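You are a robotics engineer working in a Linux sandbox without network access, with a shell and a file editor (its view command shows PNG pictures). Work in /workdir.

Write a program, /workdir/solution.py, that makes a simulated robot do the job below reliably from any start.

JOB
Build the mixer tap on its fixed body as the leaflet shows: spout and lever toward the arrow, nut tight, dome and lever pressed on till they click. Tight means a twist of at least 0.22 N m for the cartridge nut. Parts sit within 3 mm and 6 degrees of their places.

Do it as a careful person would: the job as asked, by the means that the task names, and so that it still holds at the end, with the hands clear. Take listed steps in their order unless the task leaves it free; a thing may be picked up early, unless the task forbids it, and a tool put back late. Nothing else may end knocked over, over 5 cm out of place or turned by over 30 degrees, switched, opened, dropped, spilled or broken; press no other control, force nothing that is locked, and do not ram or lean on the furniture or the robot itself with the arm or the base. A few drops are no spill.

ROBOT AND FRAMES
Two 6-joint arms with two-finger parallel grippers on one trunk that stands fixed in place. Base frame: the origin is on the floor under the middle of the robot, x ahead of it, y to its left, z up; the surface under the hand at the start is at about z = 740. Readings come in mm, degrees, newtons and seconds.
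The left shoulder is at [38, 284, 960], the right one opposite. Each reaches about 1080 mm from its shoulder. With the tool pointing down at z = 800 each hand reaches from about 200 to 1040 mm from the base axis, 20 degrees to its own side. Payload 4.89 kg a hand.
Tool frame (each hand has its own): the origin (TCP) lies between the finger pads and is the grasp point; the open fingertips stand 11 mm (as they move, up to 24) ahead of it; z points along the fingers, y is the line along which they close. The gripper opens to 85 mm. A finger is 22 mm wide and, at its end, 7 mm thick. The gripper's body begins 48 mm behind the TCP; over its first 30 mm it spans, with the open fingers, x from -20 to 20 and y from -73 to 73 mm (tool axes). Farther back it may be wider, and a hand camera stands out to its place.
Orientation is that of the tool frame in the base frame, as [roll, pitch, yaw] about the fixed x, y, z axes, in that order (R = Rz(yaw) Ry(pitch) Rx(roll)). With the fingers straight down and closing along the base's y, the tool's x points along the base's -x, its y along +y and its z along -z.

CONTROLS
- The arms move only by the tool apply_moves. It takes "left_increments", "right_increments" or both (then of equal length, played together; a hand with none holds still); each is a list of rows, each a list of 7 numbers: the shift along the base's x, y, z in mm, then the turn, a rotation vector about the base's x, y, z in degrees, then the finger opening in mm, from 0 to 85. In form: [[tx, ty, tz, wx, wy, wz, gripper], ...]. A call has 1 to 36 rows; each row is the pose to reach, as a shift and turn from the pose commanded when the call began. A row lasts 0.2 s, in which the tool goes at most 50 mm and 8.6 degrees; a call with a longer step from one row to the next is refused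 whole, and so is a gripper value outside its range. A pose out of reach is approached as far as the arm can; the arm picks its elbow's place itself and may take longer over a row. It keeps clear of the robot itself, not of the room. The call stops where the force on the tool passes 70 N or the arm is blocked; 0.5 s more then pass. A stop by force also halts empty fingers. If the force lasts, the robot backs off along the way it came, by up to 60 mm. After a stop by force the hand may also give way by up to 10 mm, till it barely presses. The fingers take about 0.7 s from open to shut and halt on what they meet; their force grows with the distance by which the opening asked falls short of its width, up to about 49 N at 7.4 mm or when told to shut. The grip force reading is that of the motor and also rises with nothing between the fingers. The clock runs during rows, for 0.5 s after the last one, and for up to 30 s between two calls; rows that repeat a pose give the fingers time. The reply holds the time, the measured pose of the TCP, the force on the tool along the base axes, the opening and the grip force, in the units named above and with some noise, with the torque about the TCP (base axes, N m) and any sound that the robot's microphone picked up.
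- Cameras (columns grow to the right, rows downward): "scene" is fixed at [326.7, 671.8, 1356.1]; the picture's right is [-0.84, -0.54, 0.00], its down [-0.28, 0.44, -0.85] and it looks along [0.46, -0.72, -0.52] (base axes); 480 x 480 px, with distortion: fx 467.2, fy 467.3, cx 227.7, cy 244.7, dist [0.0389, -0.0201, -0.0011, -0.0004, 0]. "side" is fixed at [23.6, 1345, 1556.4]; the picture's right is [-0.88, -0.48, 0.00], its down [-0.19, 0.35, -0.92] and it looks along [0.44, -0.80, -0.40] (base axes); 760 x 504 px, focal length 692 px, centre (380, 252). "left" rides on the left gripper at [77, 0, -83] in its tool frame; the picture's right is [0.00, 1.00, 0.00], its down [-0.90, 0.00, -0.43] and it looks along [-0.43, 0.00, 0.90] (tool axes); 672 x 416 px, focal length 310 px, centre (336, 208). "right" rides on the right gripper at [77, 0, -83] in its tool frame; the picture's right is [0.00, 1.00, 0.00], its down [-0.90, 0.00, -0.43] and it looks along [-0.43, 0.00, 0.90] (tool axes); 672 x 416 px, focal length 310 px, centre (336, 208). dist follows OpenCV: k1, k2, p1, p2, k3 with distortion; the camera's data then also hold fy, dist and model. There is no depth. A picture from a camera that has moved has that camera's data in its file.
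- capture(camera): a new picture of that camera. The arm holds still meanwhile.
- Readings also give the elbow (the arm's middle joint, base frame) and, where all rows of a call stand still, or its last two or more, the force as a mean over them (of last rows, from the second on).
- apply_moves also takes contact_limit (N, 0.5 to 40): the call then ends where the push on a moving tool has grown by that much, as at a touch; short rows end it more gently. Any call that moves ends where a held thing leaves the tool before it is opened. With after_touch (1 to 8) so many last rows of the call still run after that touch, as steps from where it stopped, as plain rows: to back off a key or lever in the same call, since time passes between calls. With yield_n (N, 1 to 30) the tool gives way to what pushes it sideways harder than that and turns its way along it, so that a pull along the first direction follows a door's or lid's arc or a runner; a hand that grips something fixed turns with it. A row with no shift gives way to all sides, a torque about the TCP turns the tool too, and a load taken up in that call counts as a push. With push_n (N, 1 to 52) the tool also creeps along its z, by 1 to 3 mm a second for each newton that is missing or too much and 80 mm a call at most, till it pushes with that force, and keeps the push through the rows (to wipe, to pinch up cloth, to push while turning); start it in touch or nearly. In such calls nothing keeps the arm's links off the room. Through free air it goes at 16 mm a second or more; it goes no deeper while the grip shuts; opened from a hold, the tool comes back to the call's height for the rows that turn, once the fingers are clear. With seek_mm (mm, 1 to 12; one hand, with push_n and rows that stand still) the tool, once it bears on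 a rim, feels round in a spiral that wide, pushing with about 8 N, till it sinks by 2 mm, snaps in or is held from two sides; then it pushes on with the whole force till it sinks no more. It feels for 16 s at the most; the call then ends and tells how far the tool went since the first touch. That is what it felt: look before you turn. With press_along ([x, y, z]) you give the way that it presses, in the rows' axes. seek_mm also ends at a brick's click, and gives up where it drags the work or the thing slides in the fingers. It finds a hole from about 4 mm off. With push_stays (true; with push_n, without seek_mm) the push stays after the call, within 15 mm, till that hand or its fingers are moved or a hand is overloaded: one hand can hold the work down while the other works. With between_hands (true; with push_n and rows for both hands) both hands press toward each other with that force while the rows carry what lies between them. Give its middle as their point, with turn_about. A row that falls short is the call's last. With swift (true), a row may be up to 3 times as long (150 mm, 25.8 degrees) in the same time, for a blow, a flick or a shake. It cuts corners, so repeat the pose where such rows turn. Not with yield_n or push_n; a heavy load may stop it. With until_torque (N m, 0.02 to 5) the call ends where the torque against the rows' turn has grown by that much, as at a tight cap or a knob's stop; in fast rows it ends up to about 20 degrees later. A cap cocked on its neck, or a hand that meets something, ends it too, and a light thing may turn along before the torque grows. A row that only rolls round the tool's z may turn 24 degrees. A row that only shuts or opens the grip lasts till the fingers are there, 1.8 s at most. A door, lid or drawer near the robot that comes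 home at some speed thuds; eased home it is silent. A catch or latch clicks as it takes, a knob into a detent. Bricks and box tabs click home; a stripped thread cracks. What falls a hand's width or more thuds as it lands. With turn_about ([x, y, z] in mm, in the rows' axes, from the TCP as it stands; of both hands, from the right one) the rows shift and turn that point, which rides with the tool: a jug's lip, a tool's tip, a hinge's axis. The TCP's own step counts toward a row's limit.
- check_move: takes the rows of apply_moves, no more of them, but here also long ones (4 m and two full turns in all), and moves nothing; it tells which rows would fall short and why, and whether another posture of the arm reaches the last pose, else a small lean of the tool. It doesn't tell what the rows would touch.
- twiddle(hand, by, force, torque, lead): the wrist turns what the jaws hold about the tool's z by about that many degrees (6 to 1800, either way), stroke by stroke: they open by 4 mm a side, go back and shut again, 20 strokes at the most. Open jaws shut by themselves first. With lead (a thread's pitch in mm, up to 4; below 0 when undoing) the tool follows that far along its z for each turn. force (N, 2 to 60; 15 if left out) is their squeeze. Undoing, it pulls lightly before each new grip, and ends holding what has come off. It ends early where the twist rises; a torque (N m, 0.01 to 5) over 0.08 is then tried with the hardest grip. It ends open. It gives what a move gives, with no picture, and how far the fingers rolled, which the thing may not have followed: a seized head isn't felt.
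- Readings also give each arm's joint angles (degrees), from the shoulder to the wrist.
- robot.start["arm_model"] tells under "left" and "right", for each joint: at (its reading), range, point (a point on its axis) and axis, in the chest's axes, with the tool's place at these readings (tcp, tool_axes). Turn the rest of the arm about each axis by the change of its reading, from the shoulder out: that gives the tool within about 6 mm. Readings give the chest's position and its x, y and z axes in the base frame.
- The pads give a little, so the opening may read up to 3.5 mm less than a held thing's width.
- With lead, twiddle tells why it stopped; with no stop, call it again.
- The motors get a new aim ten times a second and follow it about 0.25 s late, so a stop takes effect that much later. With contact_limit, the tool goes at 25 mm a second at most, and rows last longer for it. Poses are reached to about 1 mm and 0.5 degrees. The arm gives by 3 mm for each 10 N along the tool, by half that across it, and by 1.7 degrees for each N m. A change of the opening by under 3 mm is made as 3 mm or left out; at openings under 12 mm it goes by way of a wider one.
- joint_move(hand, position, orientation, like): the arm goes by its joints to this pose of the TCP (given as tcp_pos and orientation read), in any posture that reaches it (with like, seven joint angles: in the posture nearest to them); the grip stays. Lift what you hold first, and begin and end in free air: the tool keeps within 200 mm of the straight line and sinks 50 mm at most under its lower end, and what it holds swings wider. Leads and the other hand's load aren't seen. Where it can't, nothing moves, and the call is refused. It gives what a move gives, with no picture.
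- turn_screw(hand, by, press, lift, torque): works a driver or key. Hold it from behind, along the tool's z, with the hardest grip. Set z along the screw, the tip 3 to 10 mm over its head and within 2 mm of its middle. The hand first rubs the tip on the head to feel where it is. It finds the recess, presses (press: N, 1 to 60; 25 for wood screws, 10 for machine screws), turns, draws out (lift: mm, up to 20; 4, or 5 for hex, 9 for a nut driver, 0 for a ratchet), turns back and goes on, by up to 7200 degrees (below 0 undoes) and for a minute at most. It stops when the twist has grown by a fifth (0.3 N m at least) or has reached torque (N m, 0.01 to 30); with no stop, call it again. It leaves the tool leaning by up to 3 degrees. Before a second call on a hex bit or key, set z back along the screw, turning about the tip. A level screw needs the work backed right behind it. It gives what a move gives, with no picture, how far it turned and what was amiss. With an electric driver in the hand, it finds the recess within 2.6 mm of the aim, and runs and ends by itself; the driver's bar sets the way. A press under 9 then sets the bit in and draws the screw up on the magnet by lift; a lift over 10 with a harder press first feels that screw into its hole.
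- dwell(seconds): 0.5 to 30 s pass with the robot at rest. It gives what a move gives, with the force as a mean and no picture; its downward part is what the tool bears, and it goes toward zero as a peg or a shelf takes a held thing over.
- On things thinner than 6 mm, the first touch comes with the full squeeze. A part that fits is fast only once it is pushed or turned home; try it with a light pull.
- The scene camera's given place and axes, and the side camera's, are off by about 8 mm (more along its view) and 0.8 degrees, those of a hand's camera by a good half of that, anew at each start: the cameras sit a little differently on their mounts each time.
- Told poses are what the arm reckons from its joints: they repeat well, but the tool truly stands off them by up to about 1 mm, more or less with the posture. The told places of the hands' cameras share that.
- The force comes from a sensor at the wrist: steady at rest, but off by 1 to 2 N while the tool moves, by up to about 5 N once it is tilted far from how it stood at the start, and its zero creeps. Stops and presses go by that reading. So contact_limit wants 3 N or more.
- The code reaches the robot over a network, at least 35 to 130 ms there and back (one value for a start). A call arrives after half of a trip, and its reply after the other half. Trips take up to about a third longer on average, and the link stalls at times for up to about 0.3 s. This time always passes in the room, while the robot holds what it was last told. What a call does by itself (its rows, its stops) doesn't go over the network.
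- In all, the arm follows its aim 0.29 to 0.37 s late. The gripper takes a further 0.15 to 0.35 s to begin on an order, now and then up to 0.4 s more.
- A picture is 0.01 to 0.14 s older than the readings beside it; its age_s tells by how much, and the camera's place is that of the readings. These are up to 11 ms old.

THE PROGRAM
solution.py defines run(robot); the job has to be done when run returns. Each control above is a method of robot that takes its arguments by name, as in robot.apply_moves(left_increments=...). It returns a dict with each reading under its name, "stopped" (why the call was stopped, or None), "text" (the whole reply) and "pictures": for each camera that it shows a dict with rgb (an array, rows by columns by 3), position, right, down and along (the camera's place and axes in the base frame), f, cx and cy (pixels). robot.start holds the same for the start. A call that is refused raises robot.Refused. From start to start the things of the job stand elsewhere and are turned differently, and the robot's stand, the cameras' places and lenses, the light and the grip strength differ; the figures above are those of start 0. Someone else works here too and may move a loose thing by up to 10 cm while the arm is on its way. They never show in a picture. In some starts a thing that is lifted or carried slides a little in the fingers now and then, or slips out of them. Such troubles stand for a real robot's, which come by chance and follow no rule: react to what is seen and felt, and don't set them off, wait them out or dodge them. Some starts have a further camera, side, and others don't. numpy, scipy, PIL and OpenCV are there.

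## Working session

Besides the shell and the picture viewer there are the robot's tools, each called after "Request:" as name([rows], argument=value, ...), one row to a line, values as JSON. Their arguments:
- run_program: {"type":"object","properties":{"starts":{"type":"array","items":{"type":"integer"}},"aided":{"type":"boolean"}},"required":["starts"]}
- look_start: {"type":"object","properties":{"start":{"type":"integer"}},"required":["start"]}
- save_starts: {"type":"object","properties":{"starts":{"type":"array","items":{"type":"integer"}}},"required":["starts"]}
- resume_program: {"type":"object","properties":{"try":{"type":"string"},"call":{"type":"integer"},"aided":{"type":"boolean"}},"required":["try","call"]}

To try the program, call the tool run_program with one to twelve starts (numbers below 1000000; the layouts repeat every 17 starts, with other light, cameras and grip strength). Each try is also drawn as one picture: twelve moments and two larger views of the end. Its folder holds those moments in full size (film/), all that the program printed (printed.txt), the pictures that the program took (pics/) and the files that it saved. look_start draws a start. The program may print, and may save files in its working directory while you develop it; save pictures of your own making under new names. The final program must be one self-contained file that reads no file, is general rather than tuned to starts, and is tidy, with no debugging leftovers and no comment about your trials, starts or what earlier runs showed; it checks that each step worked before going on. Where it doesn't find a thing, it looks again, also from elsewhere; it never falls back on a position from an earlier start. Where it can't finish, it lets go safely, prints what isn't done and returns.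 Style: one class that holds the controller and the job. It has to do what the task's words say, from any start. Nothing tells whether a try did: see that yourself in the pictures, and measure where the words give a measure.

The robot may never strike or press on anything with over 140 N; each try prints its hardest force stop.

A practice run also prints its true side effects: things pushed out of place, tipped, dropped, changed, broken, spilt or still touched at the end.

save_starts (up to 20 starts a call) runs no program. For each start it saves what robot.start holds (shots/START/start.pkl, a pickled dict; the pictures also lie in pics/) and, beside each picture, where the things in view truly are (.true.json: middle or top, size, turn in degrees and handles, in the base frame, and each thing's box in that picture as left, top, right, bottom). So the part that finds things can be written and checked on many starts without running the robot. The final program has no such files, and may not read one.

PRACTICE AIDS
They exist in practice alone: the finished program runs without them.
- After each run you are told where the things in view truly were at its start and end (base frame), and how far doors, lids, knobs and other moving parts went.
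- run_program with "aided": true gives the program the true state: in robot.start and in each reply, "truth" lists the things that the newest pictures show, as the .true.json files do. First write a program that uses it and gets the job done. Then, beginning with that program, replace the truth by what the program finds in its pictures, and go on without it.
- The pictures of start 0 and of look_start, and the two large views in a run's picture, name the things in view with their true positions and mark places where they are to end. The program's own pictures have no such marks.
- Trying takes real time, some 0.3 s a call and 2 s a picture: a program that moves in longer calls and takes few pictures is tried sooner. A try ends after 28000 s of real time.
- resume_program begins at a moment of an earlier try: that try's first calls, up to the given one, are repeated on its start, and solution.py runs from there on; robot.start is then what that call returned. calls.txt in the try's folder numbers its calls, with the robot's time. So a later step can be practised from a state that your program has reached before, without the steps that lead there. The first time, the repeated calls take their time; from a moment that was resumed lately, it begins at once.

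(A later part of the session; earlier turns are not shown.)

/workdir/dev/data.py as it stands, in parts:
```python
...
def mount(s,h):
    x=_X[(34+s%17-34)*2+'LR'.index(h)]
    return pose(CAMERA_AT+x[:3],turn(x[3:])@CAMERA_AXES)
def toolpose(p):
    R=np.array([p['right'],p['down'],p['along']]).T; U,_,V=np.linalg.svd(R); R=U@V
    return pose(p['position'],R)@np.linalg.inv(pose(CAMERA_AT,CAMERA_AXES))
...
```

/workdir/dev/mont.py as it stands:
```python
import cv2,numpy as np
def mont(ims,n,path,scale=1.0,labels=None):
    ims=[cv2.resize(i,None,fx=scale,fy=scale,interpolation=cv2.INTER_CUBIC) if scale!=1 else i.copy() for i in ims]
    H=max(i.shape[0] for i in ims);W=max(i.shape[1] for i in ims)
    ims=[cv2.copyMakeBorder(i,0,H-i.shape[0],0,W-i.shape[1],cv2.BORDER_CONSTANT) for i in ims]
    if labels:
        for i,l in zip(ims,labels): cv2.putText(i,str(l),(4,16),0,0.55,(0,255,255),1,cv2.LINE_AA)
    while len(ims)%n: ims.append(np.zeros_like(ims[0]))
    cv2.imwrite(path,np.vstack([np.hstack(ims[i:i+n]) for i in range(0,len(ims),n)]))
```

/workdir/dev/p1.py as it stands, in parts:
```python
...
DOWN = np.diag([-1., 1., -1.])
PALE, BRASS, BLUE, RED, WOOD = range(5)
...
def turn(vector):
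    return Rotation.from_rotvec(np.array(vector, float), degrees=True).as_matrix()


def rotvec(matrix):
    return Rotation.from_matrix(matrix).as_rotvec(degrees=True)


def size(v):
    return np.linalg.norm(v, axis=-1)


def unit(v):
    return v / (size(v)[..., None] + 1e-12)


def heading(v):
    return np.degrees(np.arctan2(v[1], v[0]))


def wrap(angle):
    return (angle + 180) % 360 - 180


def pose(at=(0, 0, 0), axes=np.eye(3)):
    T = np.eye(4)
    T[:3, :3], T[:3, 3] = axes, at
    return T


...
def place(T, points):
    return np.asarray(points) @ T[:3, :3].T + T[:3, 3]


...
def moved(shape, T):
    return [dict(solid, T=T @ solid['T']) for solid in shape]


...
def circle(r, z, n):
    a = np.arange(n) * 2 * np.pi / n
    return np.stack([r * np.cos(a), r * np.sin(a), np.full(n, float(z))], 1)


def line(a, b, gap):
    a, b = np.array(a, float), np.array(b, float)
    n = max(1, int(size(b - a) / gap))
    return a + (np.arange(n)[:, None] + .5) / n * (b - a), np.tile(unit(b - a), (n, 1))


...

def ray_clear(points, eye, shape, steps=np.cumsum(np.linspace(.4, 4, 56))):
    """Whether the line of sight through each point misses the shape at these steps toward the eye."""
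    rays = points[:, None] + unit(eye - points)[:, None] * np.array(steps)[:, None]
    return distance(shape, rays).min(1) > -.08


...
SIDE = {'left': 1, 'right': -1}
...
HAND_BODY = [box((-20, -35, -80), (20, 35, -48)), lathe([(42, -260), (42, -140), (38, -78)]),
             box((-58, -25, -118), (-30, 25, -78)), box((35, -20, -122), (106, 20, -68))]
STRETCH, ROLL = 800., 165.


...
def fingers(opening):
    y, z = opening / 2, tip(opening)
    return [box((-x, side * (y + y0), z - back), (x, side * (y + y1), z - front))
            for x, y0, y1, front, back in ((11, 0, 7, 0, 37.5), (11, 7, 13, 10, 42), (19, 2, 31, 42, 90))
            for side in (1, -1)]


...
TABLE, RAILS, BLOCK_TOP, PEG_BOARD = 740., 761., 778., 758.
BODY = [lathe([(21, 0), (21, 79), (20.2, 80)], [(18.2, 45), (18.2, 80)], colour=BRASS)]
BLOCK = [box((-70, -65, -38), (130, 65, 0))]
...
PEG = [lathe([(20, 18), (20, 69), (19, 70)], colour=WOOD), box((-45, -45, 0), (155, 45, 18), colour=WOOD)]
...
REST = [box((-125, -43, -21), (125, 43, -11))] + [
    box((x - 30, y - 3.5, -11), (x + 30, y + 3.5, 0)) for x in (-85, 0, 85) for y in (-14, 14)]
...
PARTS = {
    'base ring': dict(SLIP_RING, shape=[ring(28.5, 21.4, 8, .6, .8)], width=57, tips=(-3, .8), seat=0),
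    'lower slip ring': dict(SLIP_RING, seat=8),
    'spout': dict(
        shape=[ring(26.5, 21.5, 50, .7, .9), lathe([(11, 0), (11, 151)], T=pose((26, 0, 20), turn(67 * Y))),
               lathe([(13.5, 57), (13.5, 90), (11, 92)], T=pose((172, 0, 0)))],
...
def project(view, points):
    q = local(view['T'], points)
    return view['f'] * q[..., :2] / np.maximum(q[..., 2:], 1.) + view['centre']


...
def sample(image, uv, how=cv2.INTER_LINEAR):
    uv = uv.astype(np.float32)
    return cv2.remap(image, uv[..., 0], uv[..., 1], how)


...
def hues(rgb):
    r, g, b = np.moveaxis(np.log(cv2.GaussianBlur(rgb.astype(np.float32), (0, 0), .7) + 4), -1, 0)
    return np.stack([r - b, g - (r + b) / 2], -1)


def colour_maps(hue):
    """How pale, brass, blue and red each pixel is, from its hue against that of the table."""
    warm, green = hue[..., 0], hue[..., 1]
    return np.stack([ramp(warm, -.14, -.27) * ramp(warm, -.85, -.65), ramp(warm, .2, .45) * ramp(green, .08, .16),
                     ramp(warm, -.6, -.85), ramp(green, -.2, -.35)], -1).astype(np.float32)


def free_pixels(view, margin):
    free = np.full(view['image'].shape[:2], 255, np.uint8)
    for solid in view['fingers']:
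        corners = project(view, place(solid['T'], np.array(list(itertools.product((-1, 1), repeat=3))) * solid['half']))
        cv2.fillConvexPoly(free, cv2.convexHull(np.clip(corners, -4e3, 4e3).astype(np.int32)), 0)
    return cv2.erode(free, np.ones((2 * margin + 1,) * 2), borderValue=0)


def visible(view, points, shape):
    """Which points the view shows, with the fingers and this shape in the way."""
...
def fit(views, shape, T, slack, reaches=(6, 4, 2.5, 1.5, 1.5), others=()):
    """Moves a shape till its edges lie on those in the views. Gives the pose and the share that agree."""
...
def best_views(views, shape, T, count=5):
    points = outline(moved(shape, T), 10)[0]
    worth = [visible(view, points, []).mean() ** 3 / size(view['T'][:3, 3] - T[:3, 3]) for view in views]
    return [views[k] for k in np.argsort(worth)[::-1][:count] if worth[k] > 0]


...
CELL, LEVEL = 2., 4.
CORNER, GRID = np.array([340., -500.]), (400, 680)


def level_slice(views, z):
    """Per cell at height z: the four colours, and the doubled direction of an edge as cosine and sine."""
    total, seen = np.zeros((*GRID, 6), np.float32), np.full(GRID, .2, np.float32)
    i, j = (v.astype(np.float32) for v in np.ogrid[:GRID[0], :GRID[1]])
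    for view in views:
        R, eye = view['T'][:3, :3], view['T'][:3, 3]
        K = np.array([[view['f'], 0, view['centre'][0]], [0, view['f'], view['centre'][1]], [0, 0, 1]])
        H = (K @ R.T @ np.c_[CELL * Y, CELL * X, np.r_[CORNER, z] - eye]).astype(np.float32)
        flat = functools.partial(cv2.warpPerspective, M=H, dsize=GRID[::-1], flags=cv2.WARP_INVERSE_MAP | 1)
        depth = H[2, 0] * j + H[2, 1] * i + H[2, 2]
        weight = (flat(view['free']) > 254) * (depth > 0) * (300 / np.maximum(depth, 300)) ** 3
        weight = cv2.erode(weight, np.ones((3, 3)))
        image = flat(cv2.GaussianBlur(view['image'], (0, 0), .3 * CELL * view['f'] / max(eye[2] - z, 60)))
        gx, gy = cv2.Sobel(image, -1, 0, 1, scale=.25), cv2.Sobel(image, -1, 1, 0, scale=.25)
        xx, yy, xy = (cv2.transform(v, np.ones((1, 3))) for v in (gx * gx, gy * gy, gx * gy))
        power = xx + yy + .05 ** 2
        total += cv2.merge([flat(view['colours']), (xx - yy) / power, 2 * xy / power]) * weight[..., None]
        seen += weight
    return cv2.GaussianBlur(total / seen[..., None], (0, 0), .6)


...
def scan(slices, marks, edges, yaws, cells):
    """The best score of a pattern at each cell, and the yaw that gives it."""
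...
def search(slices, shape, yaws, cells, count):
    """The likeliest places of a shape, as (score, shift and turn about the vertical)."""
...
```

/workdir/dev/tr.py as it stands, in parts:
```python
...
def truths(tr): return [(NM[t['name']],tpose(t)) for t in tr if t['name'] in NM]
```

View /tmp/a.png

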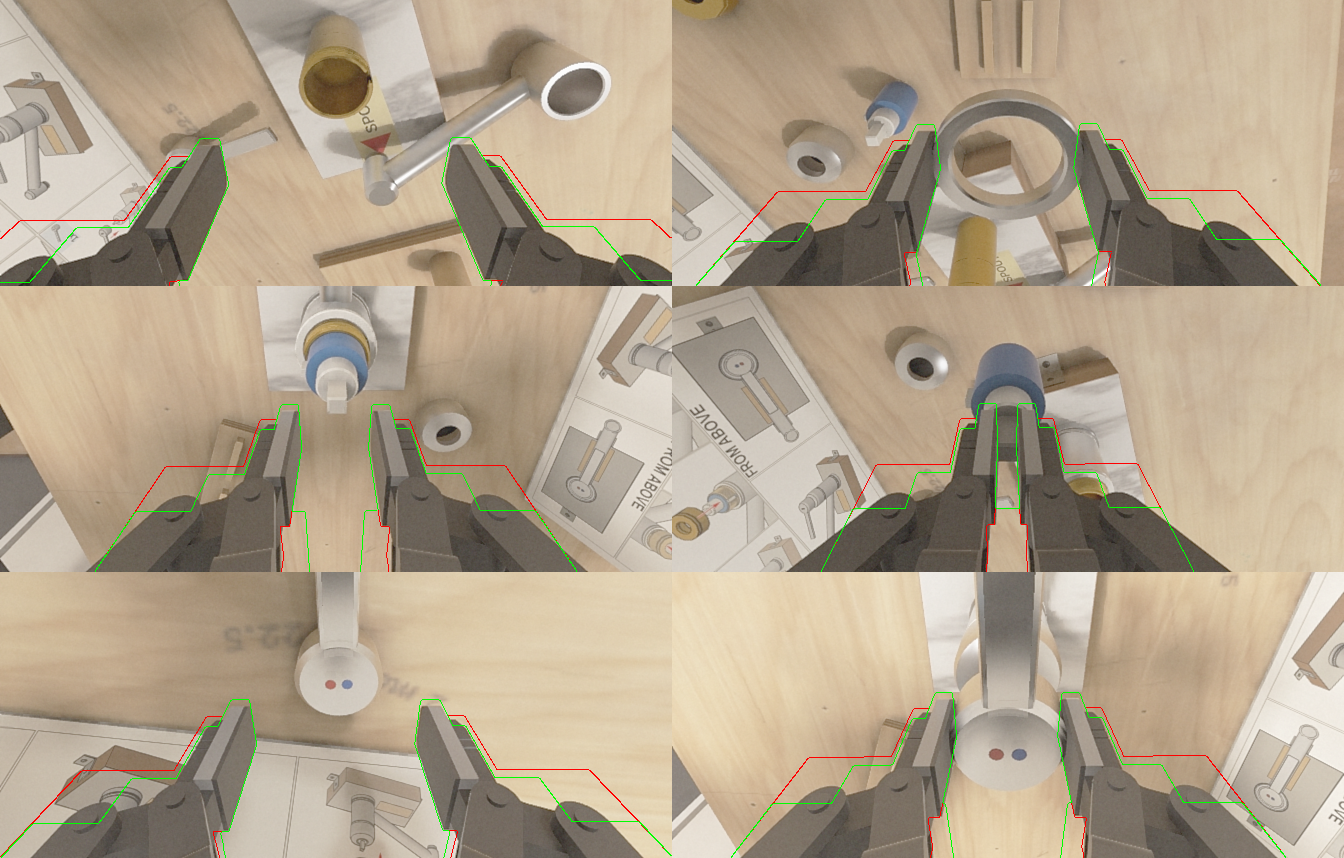

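```bash
cd /workdir/dev; python - <<'EOF'
s=open('p1.py').read()
s=s.replace("""            for x, y0, y1, front, back in ((11, 0, 7, 0, 37.5), (11, 7, 13, 10, 42), (19, 2, 31, 42, 90))
            for side in (1, -1)]
""","""            for x, y0, y1, front, back in FINGER for side in (1, -1)]


@functools.cache
def hand_skin(opening):
    \"\"\"Points on the fingers and on the rest of the hand, in the tool's frame.\"\"\"
    return skin(fingers(opening), 3), skin(HAND_BODY, 8)


def posture(hand, T):
    \"\"\"For a tool pose: the bearing of the arm, whether it gets there, and the middles of wrist and forearm.\"\"\"
    side, root = SIDE[hand], np.array([60, 420 * SIDE[hand], 960])
    head = T[:3, 3] - 242 * T[:3, 2]
    bearing = heading(head - root) + side * np.degrees(np.arcsin(min(134 / size((head - root)[:2]), 1)))
    across = turn(bearing * Z) @ Y
    ahead = unit(np.cross(T[:3, 2], across))
    wrist = head - 100 * ahead
    joint = wrist + side * 127 * across
    reached = 280 < size(joint - root) < STRETCH and abs(heading(-ahead @ T[:3, :3])) < ROLL
    return bearing, reached, np.array([wrist] + [joint + k * (unit(root - joint) + .2 * Z) for k in (0, 70, 140, 210)])


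def yaw_of(T):
    return heading(-T[:3, 0])


def route(hand, start, goal, gap=40):
    \"\"\"Tool poses from start to goal, turning the way round that the wrist allows.\"\"\"
    ends = []
    for T in (start, goal):
        bearing = posture(hand, T)[0]
        lean = rotvec(T[:3, :3] @ DOWN @ turn(-yaw_of(T) * Z))
        ends.append(np.r_[T[:3, 3], lean, bearing + wrap(yaw_of(T) - bearing)])
    step = ends[1] - ends[0]
    count = int(max(size(step[:3]) / gap, (size(step[3:6]) + abs(step[6])) / 7.5)) + 1
    return [pose(v[:3], turn(v[3:6]) @ turn(v[6] * Z) @ DOWN) for v in np.linspace(*ends, count + 1)]
""")
s=s.replace("STRETCH, ROLL = 800., 165.\n","FINGER = ((11, 0, 7, 0, 37.5), (8, 7, 13, 12, 42), (14, 1, 21, 40, 56), (19, 2, 31, 56, 90))\nSTRETCH, ROLL = 800., 165.\n")
s=s.replace('''def ray_clear(''','''def skin(shape, gap):
    """Points all over the surface of a shape."""
    found = []
    for solid in shape:
        if 'half' in solid:
            spans = [np.linspace(-half, half, int(2 * half / gap) + 2) for half in solid['half']]
            faces = [np.meshgrid(*[span[[0, -1]] if j == k else span for j, span in enumerate(spans)]) for k in range(3)]
            points = [np.reshape(face, (3, -1)).T for face in faces]
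        else:
            outer, inner = solid['outer'], solid['inner']
            loop = np.vstack([outer, inner[::-1] if len(inner) else outer[[-1, 0]] * (0, 1), outer[:1]])
            profile = np.vstack([outer] + [line(a, b, gap)[0] for a, b in zip(loop, loop[1:])])
            points = [circle(r, z, int(6.3 * r / gap) + 1) for r, z in profile]
        found.append(place(solid['T'], np.vstack(points)))
    return np.vstack(found)


def ray_clear(''')
s=s.replace('''def level_slice(''','''def cell_of(points):
    return tuple(np.clip(np.round((points[..., k] - CORNER[k]) / CELL).astype(int), 0, GRID[k] - 1) for k in (0, 1))


def height_map(shape):
    heights = np.full(GRID, TABLE, np.float32)
    if shape:
        points = skin(shape, 1.3)
        np.maximum.at(heights, cell_of(points), points[:, 2].astype(np.float32))
    return heights


def widened(heights, margin):
    return cv2.dilate(heights, cv2.getStructuringElement(cv2.MORPH_ELLIPSE, (2 * round(margin / CELL) + 1,) * 2))


def level_slice(''')
s=s.replace("CORNER, GRID = np.array([340., -500.]), (400, 680)\n","CORNER, GRID = np.array([340., -500.]), (400, 680)\nCELLS = np.array([(i, j) for i in range(30, 365) for j in range(40 + i % 2, 650, 2)])\n")
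open('p1.py','w').write(s)
EOF
cat > p1b.py <<'EOF'


# Finding the things

FLAT, FREE = (3, 3, .05, .05, .05, 5), (4, 4, 4, 5, 5, 5)


def candidates(views, slices, shape, lies, yaws, slack=FLAT, count=4):
    """Poses of a shape as (merit, pose), best first. A lie is a height and tilt with the cells to try it at."""
    seeds = [(score, T @ lie) for lie, cells in lies if len(cells)
             for score, T in search(slices, moved(shape, lie), yaws, cells, count)]
    found = []
    for score, T in sorted(seeds, key=lambda seed: -seed[0])[:count]:
        T, quality = fit(best_views(views, shape, T), shape, T, slack, (5, 3, 2, 1.5, 1.5))
        found.append((score * quality, T))
    return sorted(found, key=lambda entry: -entry[0])


def find_body(views, slices):
    """The pose of the body's foot, with x toward the red arrow."""
    merit, T = candidates(views, slices, BODY, [(pose(BLOCK_TOP * Z), CELLS)], [0])[0]
    red = sum(slices(BLOCK_TOP)[..., RED][cell_of(T[:3, 3] + circle(r, 0, 360))] for r in (106, 110, 114))
    red = np.convolve(np.r_[red[-4:], red, red[:4]], np.ones(9) / 27, 'valid')
    if merit < .1 or red.max() < .3:
        raise RuntimeError('the body and its arrow were not found')
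    T = pose(T[:3, 3], turn(red.argmax() * Z))
    return fit(best_views(views, BLOCK, T), BLOCK, T, (.01, .01, .01, .01, .01, 5))[0]


def find_leaflet(views, slices):
    """The pose of the middle of the leaflet's lower edge: a pale slope with bare table before and beside it."""
    across = np.arange(-200, 201, 16)
    marks = [(x, y, TABLE + x * 1.96, PALE, 1) for x in (4, 10, 16) for y in across]
    marks += [(-x, y, TABLE, PALE, -1) for x in (6, 14) for y in across]
    marks += [(x, y, TABLE + x * 1.96, PALE, -2) for x in (4, 10, 16) for y in (-236, -224, 224, 236)]
    score, yaw = scan(slices, np.array(marks, float), np.zeros((0, 4)), range(-24, 25, 2), CELLS)
    return pose((*CORNER + CELLS[score.argmax()] * CELL, TABLE), turn(yaw[score.argmax()] * Z))


def lug_evidence(views, T, others):
    """How much paler the place of the cartridge's lug looks than the places beside it."""
    shape, evidence = PARTS['cartridge']['shape'], 0
    lug = np.array([(x, y, z) for x, z in ((20.3, 27.5), (20.3, 31), (20.3, 34.5), (19.3, 36.1)) for y in (-1.3, 1.3)])
    for view in views:
        seen = visible(view, place(T, lug), moved(shape, T) + others)
        pale = [sample(view['colours'], project(view, place(T, lug @ turn(a * Z))[None]))[0, :, PALE] for a in (0, -22, 22)]
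        evidence += ((pale[0] - (pale[1] + pale[2]) / 2 - .2) * seen).mean() * 200 / size(view['T'][:3, 3] - T[:3, 3])
    return evidence
EOF
cat > t_map.py <<'EOF'
import sys,time,pickle,glob
exec(open('p1.py').read()+open('p1b.py').read())
import data,tr
def load(s):
    P=pickle.load(open(glob.glob(f'/workdir/runs/00[78]_start{34+s}/views.pkl')[0],'rb')); out=[]
    for h in 'LR':
        V=[]
        for k,p in P.items():
            if k[0]!=h: continue
            tool=data.toolpose(p)
            v=dict(T=tool@data.mount(s,h),tool=tool,f=p['f'],centre=np.array([p['cx'],p['cy']])-.5,rgb=p['rgb'],image=np.sqrt(p['rgb'].astype(np.float32)/255+.02),fingers=moved(fingers(85),tool),hues=hues(p['rgb']))
            v['free']=free_pixels(v,5); V.append(v)
        wood=np.median(np.vstack([v['hues'][10:240,100:570].reshape(-1,2) for v in V]),0)
        for v in V: v['colours']=colour_maps(v['hues']-wood)
        out+=V
    truth={}
    for p in P.values():
        for t in p['truth']: truth[t['name'],tuple(t['centre'])]=t
    return out,list(truth.values())
if __name__=='__main__':
  B=pickle.load(open('body.pkl','rb'))
  for s in map(int,sys.argv[1:]):
    views,truth=load(s); t0=time.time(); slices=functools.cache(functools.partial(level_slice,views))
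    T=find_body(views,slices); o=[f'body {T[:2,3]-B[s][:2]} {heading(T[:3,0]):.1f}']
    def tp(n,back,dy=90):
        t=[t for t in truth if n in t['name']][0]; R=turn(Z*(t['yaw']+dy)); return np.array(t['centre'])[:2]-back*R[:2,0],t['yaw']+dy
    def err(T,n,back,dy=90,per=360):
        p,y=tp(n,back,dy); return f'{size(T[:2,3]-p):.0f}/{(heading(T[:3,0])-y+per/2)%per-per/2:.0f}'
    o.append('leaf '+err(find_leaflet(views,slices),'leaflet',96.5))
    c=candidates(views,slices,PEG,[(pose(TABLE*Z),CELLS)],range(0,360,5)); o.append('peg '+' '.join(f"{m:.2f}:{err(T,'peg',55)}" for m,T in c[:2]))
    c=candidates(views,slices,REST,[(pose(RAILS*Z),CELLS)],range(0,180,4)); o.append('rest '+' '.join(f"{m:.2f}:{err(T,'rest',0,0,180)}" for m,T in c[:2]))
    Tc=dict(tr.truths(truth))['cartridge']; Tf=fit(best_views(views,PARTS['cartridge']['shape'],Tc),PARTS['cartridge']['shape'],Tc,(3,3,.05,.05,.05,.05))[0]
    o.append(f"lug {np.array([lug_evidence(views,Tf@pose(axes=turn(a*Z)),[]) for a in (0,90,180,270)])}")
    print(s,*o,f'{time.time()-t0:.0f}s',flush=True)
EOF
(python t_map.py 0 1 2 3 4 5 6 7 8 > /tmp/o1 2>&1 &  python t_map.py 9 10 11 12 13 14 15 16 > /tmp/o2 2>&1; wait); cat /tmp/o1 /tmp/o2
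```

```text
0 body [ 0.02 -0.11] 90.0 leaf 5/2 peg 0.23:1/-0 0.09:548/-85 rest 0.17:277/5 0.17:285/5 lug [ 0.01 -0.34 -0.59 -0.06] 9s
Traceback (most recent call last):
  File "/workdir/dev/t_map.py", line 24, in <module>
    T=find_body(views,slices); o=[f'body {T[:2,3]-B[s][:2]} {heading(T[:3,0]):.1f}']
  File "<string>", line 578, in find_body
RuntimeError: the body and its arrow were not found
9 body [ 0.08 -0.04] 90.2 leaf 2/-1 peg 0.22:1/0 0.07:556/-84 rest 0.16:362/-14 0.15:344/-14 lug [ 0.55 -0.54 -0.48 -0.6 ] 10s
10 body [ 0.15 -0.07] 90.5 leaf 5/0 peg 0.13:4/0 0.09:649/99 rest 0.24:434/12 0.20:472/12 lug [ 0.46 -0.88 -0.13 -0.52] 7s
11 body [-0.42  0.11] 89.8 leaf 7/1 peg 0.23:1/-0 0.10:90/0 rest 0.19:355/-24 0.18:369/-32 lug [ 0.31 -0.99 -0.46 -0.75] 8s
12 body [ 0.07 -0.09] 89.9 leaf 2/-1 peg 0.17:1/-0 0.09:492/-62 rest 0.19:330/-5 0.17:348/-6 lug [ 1.39  0.27 -0.47 -0.45] 9s
13 body [0.03 0.11] 90.3 leaf 5/1 peg 0.27:1/1 0.07:576/-54 rest 0.18:408/-28 0.18:386/-14 lug [ 0.19 -0.53 -1.34 -0.53] 10s
14 body [-0.2   0.19] 90.0 leaf 4/0 peg 0.26:2/-0 0.08:590/-65 rest 0.15:386/-14 0.14:368/-23 lug [-0.06 -0.43 -0.66 -0.71] 16s
15 body [-0.13 -0.14] 90.6 leaf 5/2 peg 0.32:2/0 0.10:572/-103 rest 0.18:413/14 0.17:528/15 lug [ 0.04 -0.08 -0.57 -1.31] 11s
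16 body [-0.04 -0.12] 90.3 leaf 5/0 peg 0.23:1/-0 0.08:618/-84 rest 0.19:422/-9 0.18:544/-11 lug [ 1.45 -0.75  0.02 -0.18] 12s
```

```bash
cd /workdir/dev; cat > t_b.py <<'EOF'
from t_map import *
from mont import mont
ims=[]
for s in (1,2,4,9):
    views,truth=load(s); slices=functools.cache(functools.partial(level_slice,views))
    c=candidates(views, slices, BODY, [(pose(BLOCK_TOP * Z), CELLS)], [0]); print(s,[(round(m,2),T[:2,3].round()) for m,T in c])
    T=c[0][1]
    red = sum(slices(BLOCK_TOP)[..., RED][cell_of(T[:3, 3] + circle(r, 0, 360))] for r in (106, 110, 114))
    red = np.convolve(np.r_[red[-4:], red, red[:4]], np.ones(9) / 27, 'valid'); print(red.max(),red.argmax())
    S=slices(BLOCK_TOP); ims.append((np.clip(S[60:340,150:560][...,[0,1,3]],0,1)*255).astype(np.uint8))
mont(ims,2,'/tmp/a.png',1.5)
EOF
python t_b.py
```

```text
1 [(np.float64(0.81), array([675., 219.])), (np.float64(0.06), array([500., 357.])), (np.float64(0.06), array([823., 789.])), (np.float64(0.05), array([798., 753.]))]
0.18771136910827071 90
2 [(np.float64(0.62), array([724., 219.])), (np.float64(0.1), array([671.,  13.])), (np.float64(0.05), array([755., 702.])), (np.float64(0.04), array([781., 726.]))]
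0.6931416635160093 90
4 [(np.float64(0.75), array([725., 219.])), (np.float64(0.09), array([811., 793.])), (np.float64(0.07), array([793., 777.])), (np.float64(0.07), array([772., 757.]))]
0.6544717329519766 90
9 [(np.float64(0.91), array([726., 171.])), (np.float64(0.1), array([724., 787.])), (np.float64(0.09), array([713., 773.])), (np.float64(0.06), array([753., 682.]))]
0.7328774575833921 90
```

View /tmp/a.png

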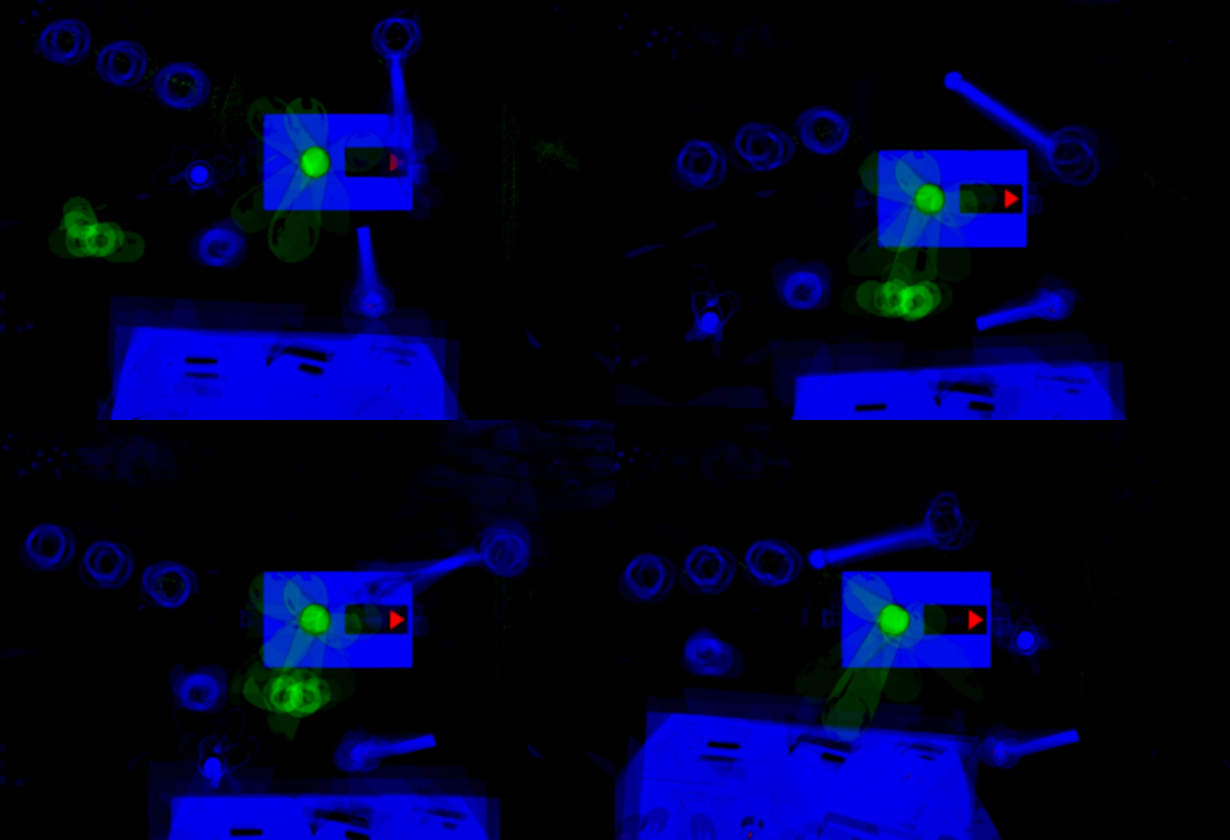

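```bash
cd /workdir/dev; python - <<'EOF'
s=open('p1b.py').read()
s=s.replace("red.max() < .3","red.max() < .04")
s=s.replace('''def lug_evidence(''','''def find_parts(views, slices, names, fixtures, peg, taken, doubted):
    """Poses of the named parts. No two may share a place, and places that proved wrong count for less."""
    ground = height_map(sum(fixtures.values(), []))[tuple(CELLS.T)]
    found = {}
    for kind, name in {id(PARTS[name]['shape']): name for name in names}.items():
        part = PARTS[name]
        lies = [(pose(z * Z), CELLS[np.abs(ground - z) < 1]) for z in (TABLE, PEG_BOARD, BLOCK_TOP)]
        if 'ring' in name:
            lies.append((pose(RAILS * Z), CELLS[ground <= RAILS + 1]))
        if name == 'spout':
            lies = [(pose(z * Z, turn(tilt * Y)), CELLS) for z, tilt in SPOUT_LIES]
        found[kind] = candidates(views, slices, part['shape'], lies, range(0, part['period'] or 1, 4),
                                 FREE if name == 'spout' else FLAT, 6)
    offers = [(merit * .4 ** sum(other == name and size(at - T[:3, 3]) < 15 for other, at in doubted), name, T)
              for name in names for merit, T in found[id(PARTS[name]['shape'])]]
    places, taken = {}, list(taken)
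    for merit, name, T in sorted(offers, key=lambda offer: -offer[0]):
        if merit > .1 and name not in places and min(size((solid['T'] - T)[:2, 3]) for solid in taken) > 30:
            places[name] = T
            taken += moved(PARTS[name]['shape'], T)
    return places, offers


def lug_evidence(''')
s=s.replace("FLAT, FREE =","SPOUT_LIES = ((748, 18), (745, 10), (741, 2), (759, 2), (760, 22))\nFLAT, FREE =")
open('p1b.py','w').write(s)
EOF
cat > t_map2.py <<'EOF'
from t_map import *
for s in map(int,sys.argv[1:]):
    views,truth=load(s); t0=time.time(); slices=functools.cache(functools.partial(level_slice,views))
    body=find_body(views,slices); peg=candidates(views,slices,PEG,[(pose(TABLE*Z),CELLS)],range(0,360,5))[0][1]
    fx=dict(block=moved(BLOCK+BODY,body),leaflet=moved(LEAFLET,find_leaflet(views,slices)),peg=moved(PEG,peg))
    P,offers=find_parts(views,slices,list(PARTS),fx,peg,moved(BODY,body),[]); TT=tr.truths(truth); o=[]
    for n in PARTS:
        dist=lambda T:min(size(T[:3,3]-t[:3,3]) for k,t in TT if k in n)
        if n not in P: o.append(n[:3]+' MISS'); continue
        m=[m for m,k,T in offers if k==n and T is P[n]][0]; f=max([0]+[m for m,k,T in offers if k==n and dist(T)>8])
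        o.append(f'{n[:3]} {m:.2f}({f:.2f})'+(f' ERR{dist(P[n]):.0f}' if dist(P[n])>2.5 else ''))
    print(s,*o,f'{time.time()-t0:.0f}s',flush=True)
EOF
(python t_map2.py 0 1 2 3 4 5 6 7 8 > /tmp/o1 2>&1 &  python t_map2.py 9 10 11 12 13 14 15 16 > /tmp/o2 2>&1; wait); cat /tmp/o1 /tmp/o2
```

```text
0 bas 0.81(0.53) low 1.11(0.50) spo 0.64(0.26) upp 1.11(0.50) car 0.51(0.11) nut 0.87(0.24) dom 0.70(0.40) lev 0.82(0.23) 43s
1 bas 0.77(0.52) low 1.02(0.52) spo 0.71(0.23) upp 0.97(0.52) car 0.60(0.14) nut 0.97(0.24) dom 0.56(0.32) lev 0.75(0.19) 55s
2 bas 0.78(0.51) low 0.91(0.35) spo 0.63(0.21) upp 0.88(0.35) car 0.44(0.10) nut 0.70(0.24) dom 0.42(0.36) lev 0.70(0.21) 43s
3 bas 0.79(0.56) low 1.19(0.49) spo 0.62(0.24) upp 1.15(0.49) car 0.63(0.11) nut 0.98(0.28) dom 0.80(0.39) lev 0.62(0.24) 41s
4 bas 0.99(0.50) low 1.13(0.56) spo 0.61(0.27) upp 1.12(0.56) car 0.54(0.14) nut 0.82(0.22) dom 0.69(0.37) lev 0.77(0.23) 42s
5 bas 0.73(0.45) low 1.12(0.42) spo 0.76(0.36) upp 1.09(0.42) car 0.46(0.15) nut 0.77(0.20) dom 0.59(0.31) lev 0.79(0.24) 44s
6 bas 0.91(0.52) low 1.22(0.51) spo 0.80(0.25) upp 1.21(0.51) car 0.51(0.09) nut 1.08(0.22) dom 0.71(0.34) lev 0.80(0.24) 41s
7 bas 0.82(0.47) low 1.18(0.44) spo 0.58(0.19) upp 1.16(0.44) car 0.45(0.09) nut 0.79(0.22) dom 0.65(0.35) lev 0.56(0.22) 33s
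8 bas 0.99(0.57) low 1.27(0.52) spo 0.77(0.22) upp 1.22(0.52) car 0.52(0.12) nut 1.10(0.25) dom 0.72(0.35) lev 0.76(0.26) 26s
9 bas 0.69(0.49) low 1.05(0.59) spo 0.71(0.19) upp 1.01(0.59) car 0.82(0.13) nut 1.00(0.23) dom 0.63(0.36) lev 0.65(0.23) 41s
10 bas 0.63(0.40) low 0.83(0.50) spo 0.58(0.31) ERR5 upp 0.75(0.50) car 0.45(0.15) nut 0.90(0.23) dom 0.47(0.33) lev 0.54(0.27) ERR4 51s
11 bas 0.79(0.64) low 1.11(0.59) spo 0.62(0.19) upp 1.05(0.59) car 0.49(0.11) nut 0.91(0.28) dom 0.67(0.39) lev 0.57(0.21) 43s
12 bas 0.83(0.58) low 1.19(0.50) spo 0.65(0.30) upp 1.11(0.50) car 0.58(0.13) nut 0.94(0.26) dom 0.58(0.37) lev 0.68(0.21) 39s
13 bas 0.99(0.56) low 1.15(0.56) spo 0.79(0.26) ERR3 upp 1.03(0.56) car 0.58(0.11) nut 0.92(0.21) dom 0.59(0.33) lev 0.85(0.25) 44s
14 bas 0.87(0.60) low 1.26(0.50) spo 0.69(0.21) upp 1.20(0.50) car 0.48(0.09) nut 0.86(0.27) ERR3 dom 0.70(0.36) lev 0.73(0.19) 44s
15 bas 0.85(0.54) low 1.06(0.51) spo 0.75(0.23) upp 1.01(0.51) car 0.49(0.12) nut 1.00(0.19) dom 0.59(0.36) lev 0.85(0.25) 42s
16 bas 0.78(0.51) low 1.25(0.59) spo 0.61(0.24) upp 1.14(0.59) car 0.58(0.12) nut 0.89(0.27) dom 0.78(0.37) lev 0.82(0.25) 34s
```

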